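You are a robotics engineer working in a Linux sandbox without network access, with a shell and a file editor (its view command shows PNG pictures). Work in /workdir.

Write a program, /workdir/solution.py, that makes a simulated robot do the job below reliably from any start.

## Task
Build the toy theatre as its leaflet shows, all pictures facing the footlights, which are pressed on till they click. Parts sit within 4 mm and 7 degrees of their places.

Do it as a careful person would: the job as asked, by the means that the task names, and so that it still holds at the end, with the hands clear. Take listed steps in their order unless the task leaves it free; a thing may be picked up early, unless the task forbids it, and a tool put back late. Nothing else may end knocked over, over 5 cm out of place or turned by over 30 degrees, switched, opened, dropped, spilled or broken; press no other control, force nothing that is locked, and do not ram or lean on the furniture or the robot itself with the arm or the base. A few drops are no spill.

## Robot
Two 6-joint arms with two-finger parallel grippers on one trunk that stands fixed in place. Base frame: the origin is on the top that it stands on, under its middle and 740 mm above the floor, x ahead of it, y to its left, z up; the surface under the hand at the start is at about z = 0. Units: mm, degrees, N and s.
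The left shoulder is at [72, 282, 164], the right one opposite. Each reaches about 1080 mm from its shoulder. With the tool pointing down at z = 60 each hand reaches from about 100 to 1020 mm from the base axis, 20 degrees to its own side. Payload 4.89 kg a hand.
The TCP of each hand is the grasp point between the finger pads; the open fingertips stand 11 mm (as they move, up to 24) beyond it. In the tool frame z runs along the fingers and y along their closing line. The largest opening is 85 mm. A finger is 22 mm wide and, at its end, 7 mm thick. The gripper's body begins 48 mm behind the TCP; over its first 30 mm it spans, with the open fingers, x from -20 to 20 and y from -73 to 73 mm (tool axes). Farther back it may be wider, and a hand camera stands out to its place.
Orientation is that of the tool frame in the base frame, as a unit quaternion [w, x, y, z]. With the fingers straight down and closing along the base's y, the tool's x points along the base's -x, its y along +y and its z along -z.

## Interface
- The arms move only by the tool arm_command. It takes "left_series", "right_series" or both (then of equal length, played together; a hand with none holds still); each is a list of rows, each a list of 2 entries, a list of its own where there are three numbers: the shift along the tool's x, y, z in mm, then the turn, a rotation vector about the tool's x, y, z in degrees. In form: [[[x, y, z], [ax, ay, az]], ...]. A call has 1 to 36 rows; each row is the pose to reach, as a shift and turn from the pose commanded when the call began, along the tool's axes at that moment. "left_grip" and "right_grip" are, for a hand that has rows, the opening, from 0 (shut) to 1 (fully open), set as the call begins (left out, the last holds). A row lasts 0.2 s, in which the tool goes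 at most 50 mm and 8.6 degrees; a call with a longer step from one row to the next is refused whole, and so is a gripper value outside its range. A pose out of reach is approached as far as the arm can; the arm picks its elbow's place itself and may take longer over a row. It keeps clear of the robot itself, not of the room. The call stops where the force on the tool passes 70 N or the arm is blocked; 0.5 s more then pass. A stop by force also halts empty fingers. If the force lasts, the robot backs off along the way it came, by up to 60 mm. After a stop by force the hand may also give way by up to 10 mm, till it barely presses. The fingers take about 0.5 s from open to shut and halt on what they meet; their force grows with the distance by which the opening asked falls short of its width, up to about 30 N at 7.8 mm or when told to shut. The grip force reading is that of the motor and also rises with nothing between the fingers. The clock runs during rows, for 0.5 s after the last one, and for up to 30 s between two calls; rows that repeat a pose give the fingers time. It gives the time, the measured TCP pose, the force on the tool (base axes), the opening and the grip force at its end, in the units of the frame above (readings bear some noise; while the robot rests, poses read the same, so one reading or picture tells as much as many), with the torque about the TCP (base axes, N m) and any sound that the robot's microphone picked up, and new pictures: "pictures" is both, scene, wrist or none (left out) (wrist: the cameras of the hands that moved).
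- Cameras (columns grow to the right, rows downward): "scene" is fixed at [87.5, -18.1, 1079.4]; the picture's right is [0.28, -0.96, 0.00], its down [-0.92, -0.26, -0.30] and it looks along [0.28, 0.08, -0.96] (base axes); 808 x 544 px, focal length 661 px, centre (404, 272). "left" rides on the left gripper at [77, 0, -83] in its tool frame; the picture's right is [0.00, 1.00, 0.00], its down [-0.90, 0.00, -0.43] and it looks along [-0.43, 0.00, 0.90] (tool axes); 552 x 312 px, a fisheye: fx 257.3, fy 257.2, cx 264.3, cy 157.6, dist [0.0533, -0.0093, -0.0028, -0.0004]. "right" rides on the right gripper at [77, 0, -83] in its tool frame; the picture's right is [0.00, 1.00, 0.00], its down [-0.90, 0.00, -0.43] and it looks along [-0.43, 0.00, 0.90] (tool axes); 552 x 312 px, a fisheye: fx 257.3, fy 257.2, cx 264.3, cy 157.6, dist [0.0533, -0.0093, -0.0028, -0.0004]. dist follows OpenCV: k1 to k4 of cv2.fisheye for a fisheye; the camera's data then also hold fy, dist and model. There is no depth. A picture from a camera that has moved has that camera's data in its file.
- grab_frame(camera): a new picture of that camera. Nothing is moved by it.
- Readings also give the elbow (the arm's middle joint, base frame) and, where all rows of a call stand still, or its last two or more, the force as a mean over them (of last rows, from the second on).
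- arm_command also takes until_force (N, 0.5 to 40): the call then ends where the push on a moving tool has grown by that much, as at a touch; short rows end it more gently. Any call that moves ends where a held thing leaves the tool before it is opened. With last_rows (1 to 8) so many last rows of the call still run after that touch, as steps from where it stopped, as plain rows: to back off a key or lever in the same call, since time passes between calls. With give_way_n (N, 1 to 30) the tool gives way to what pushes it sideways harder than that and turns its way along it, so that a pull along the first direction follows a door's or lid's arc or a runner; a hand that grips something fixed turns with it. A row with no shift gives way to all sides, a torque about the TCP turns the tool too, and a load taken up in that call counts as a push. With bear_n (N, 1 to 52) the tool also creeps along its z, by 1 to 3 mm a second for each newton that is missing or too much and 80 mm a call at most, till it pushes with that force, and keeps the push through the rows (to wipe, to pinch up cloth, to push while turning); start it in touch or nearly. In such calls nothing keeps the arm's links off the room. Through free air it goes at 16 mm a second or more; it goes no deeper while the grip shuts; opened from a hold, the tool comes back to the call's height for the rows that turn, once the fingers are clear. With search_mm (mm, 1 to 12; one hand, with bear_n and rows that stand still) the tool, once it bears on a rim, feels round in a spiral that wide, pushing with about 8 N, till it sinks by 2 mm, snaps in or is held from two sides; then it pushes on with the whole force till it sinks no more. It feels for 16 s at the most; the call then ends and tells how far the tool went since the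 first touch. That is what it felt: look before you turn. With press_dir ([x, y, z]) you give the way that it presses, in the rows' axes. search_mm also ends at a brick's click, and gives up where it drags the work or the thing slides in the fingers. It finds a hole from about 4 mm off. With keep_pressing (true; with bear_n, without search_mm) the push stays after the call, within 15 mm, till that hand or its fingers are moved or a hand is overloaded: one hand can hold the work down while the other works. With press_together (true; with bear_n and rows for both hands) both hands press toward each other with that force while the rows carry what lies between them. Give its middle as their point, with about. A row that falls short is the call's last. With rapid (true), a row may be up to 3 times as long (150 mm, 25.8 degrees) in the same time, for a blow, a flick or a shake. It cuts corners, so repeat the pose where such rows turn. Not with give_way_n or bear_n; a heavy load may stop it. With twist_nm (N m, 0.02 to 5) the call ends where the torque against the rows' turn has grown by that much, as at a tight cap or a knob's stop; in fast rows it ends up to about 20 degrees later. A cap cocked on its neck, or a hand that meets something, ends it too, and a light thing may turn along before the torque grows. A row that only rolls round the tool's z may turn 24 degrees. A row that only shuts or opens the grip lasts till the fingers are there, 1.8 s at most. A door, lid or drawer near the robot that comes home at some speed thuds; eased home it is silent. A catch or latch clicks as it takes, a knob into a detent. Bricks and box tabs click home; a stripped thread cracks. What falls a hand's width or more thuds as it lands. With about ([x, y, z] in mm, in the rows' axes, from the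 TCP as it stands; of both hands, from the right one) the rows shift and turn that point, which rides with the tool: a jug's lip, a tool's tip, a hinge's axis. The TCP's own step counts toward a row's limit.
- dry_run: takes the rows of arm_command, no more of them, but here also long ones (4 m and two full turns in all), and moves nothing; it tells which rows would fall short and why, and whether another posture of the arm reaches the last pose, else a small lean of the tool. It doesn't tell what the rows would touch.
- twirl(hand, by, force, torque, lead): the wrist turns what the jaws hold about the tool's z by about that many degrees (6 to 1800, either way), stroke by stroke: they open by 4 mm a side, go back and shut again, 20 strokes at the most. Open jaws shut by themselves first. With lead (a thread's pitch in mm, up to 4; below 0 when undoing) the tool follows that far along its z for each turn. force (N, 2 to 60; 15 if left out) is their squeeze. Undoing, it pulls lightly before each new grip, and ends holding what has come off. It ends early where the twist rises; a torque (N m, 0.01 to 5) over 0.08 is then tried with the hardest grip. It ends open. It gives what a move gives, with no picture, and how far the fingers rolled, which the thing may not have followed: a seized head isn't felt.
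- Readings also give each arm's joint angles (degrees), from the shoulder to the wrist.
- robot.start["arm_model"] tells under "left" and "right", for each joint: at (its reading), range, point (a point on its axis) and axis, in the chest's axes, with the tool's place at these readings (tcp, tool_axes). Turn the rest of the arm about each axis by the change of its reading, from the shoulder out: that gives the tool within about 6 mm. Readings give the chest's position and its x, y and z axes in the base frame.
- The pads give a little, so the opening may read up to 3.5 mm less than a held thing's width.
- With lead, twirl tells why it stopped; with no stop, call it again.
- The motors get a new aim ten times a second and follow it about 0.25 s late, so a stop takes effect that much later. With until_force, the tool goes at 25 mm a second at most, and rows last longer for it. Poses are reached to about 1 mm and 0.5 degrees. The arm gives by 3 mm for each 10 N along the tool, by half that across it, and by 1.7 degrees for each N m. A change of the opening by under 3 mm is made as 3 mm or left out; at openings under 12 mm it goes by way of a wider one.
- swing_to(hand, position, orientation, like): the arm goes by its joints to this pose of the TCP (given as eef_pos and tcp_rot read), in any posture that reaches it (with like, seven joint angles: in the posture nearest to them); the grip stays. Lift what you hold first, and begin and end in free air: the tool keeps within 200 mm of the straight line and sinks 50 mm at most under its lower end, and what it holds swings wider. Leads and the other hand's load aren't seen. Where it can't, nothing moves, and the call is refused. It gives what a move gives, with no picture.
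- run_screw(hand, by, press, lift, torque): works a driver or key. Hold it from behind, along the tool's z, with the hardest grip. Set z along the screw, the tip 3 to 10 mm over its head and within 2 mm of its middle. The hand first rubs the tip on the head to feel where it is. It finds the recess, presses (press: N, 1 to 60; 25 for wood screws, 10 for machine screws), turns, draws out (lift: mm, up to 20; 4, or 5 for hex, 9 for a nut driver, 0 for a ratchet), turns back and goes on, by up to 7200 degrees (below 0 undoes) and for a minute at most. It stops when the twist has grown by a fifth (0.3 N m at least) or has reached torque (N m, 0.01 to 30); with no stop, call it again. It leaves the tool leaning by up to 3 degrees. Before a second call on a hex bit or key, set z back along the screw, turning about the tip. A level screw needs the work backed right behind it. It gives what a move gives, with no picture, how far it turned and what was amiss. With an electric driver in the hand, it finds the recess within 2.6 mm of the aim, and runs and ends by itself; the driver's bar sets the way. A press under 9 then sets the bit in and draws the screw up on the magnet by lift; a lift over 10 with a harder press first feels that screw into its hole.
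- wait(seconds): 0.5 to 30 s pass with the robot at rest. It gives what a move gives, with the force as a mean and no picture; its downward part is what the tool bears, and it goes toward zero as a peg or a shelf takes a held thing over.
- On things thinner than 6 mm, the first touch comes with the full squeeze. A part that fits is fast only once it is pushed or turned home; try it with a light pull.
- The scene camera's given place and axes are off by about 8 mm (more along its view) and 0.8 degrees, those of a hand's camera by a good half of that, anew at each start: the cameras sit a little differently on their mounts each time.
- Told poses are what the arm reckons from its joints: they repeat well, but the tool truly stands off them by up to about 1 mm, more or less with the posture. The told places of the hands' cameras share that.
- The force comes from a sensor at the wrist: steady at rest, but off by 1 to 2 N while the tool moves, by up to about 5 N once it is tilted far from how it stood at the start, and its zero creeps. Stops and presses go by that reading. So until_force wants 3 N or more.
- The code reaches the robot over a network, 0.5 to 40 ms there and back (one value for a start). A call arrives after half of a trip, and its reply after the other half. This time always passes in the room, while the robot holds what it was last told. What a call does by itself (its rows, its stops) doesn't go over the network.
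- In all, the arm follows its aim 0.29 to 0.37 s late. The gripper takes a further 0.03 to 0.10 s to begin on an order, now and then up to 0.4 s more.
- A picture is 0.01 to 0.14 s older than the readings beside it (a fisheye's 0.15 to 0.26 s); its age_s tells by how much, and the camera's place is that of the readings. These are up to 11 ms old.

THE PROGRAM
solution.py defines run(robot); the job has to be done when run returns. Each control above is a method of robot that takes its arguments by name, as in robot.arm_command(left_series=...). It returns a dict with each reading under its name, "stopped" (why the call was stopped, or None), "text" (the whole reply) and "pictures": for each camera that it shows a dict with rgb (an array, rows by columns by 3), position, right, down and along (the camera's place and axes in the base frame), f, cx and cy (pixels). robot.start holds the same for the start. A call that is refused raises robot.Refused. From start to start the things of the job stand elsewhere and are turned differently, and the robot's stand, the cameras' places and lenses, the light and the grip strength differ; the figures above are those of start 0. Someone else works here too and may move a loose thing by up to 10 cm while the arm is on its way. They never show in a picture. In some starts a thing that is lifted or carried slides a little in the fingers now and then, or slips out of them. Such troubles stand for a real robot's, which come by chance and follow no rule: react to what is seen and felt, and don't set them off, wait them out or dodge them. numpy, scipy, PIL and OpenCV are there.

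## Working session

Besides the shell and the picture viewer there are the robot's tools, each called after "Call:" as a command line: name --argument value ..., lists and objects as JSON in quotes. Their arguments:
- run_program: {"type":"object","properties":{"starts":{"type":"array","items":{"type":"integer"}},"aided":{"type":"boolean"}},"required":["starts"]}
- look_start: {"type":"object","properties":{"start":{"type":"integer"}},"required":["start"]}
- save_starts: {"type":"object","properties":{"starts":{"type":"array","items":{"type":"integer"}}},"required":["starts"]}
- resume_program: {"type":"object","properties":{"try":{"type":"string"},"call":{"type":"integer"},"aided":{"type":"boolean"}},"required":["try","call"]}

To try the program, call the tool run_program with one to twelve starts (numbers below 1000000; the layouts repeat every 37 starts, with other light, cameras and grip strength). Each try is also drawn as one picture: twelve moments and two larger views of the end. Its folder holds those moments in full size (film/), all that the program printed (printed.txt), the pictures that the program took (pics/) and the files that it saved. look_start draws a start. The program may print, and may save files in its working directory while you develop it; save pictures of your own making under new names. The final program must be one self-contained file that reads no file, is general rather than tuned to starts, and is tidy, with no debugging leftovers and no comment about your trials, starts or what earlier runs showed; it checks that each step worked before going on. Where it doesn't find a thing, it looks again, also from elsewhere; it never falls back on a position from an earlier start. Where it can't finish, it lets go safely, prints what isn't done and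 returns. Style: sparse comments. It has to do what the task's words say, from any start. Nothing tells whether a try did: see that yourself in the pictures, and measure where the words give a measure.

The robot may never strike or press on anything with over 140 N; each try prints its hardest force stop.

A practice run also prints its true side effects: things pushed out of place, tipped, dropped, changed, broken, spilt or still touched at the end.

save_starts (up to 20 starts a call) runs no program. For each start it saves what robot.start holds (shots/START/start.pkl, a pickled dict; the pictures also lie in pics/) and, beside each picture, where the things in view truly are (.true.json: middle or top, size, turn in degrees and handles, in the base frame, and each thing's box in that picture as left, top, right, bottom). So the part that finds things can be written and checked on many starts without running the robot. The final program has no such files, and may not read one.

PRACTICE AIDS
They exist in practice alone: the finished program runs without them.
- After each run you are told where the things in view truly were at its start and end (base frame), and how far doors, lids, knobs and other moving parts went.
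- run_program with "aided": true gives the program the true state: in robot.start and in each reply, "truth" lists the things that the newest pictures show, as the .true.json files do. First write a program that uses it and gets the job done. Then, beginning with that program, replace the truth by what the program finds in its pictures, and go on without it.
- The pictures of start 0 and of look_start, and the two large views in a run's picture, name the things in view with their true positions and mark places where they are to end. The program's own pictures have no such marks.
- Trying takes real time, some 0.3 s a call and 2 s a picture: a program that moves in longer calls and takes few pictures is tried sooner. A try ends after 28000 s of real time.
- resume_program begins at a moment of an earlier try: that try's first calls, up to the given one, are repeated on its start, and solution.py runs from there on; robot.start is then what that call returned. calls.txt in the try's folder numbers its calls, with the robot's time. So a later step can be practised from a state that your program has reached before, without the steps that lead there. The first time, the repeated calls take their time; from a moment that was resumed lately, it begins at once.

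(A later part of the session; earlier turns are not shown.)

View /workdir/tmp/a.png

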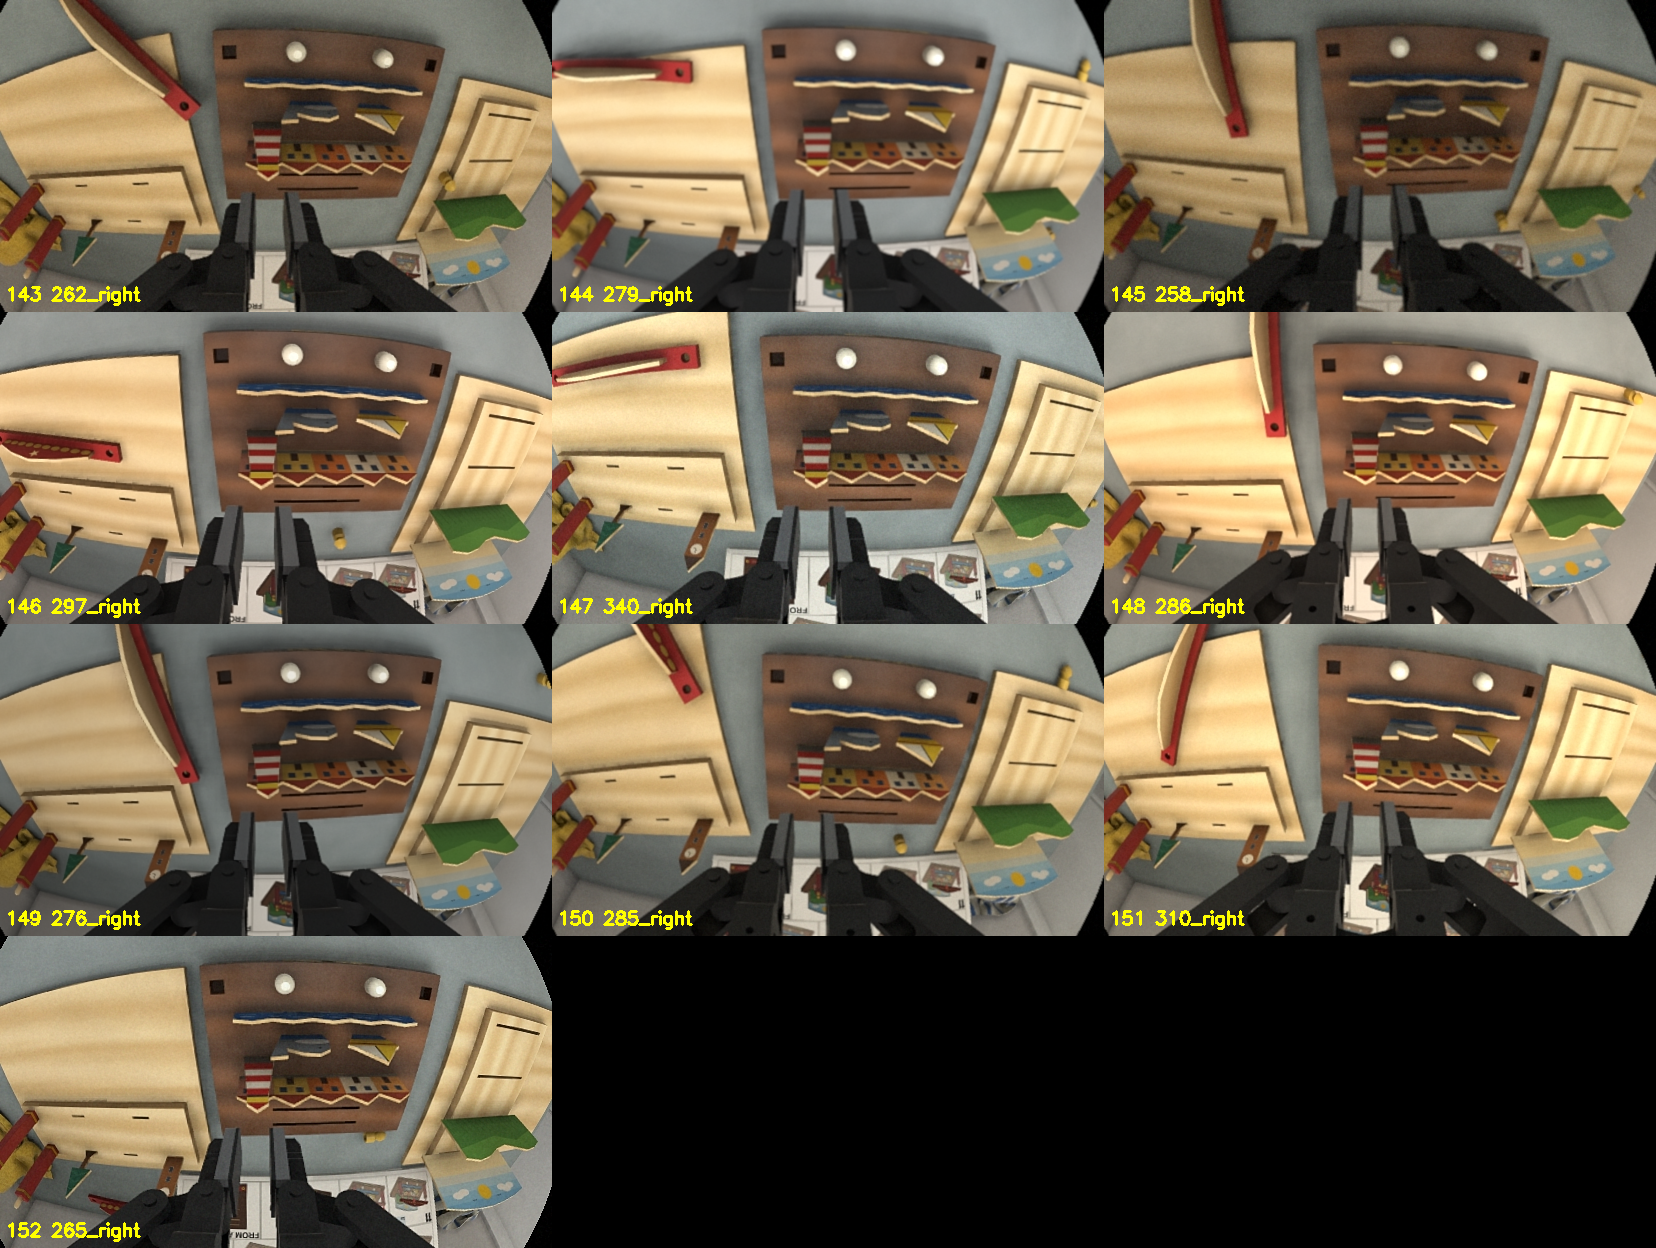

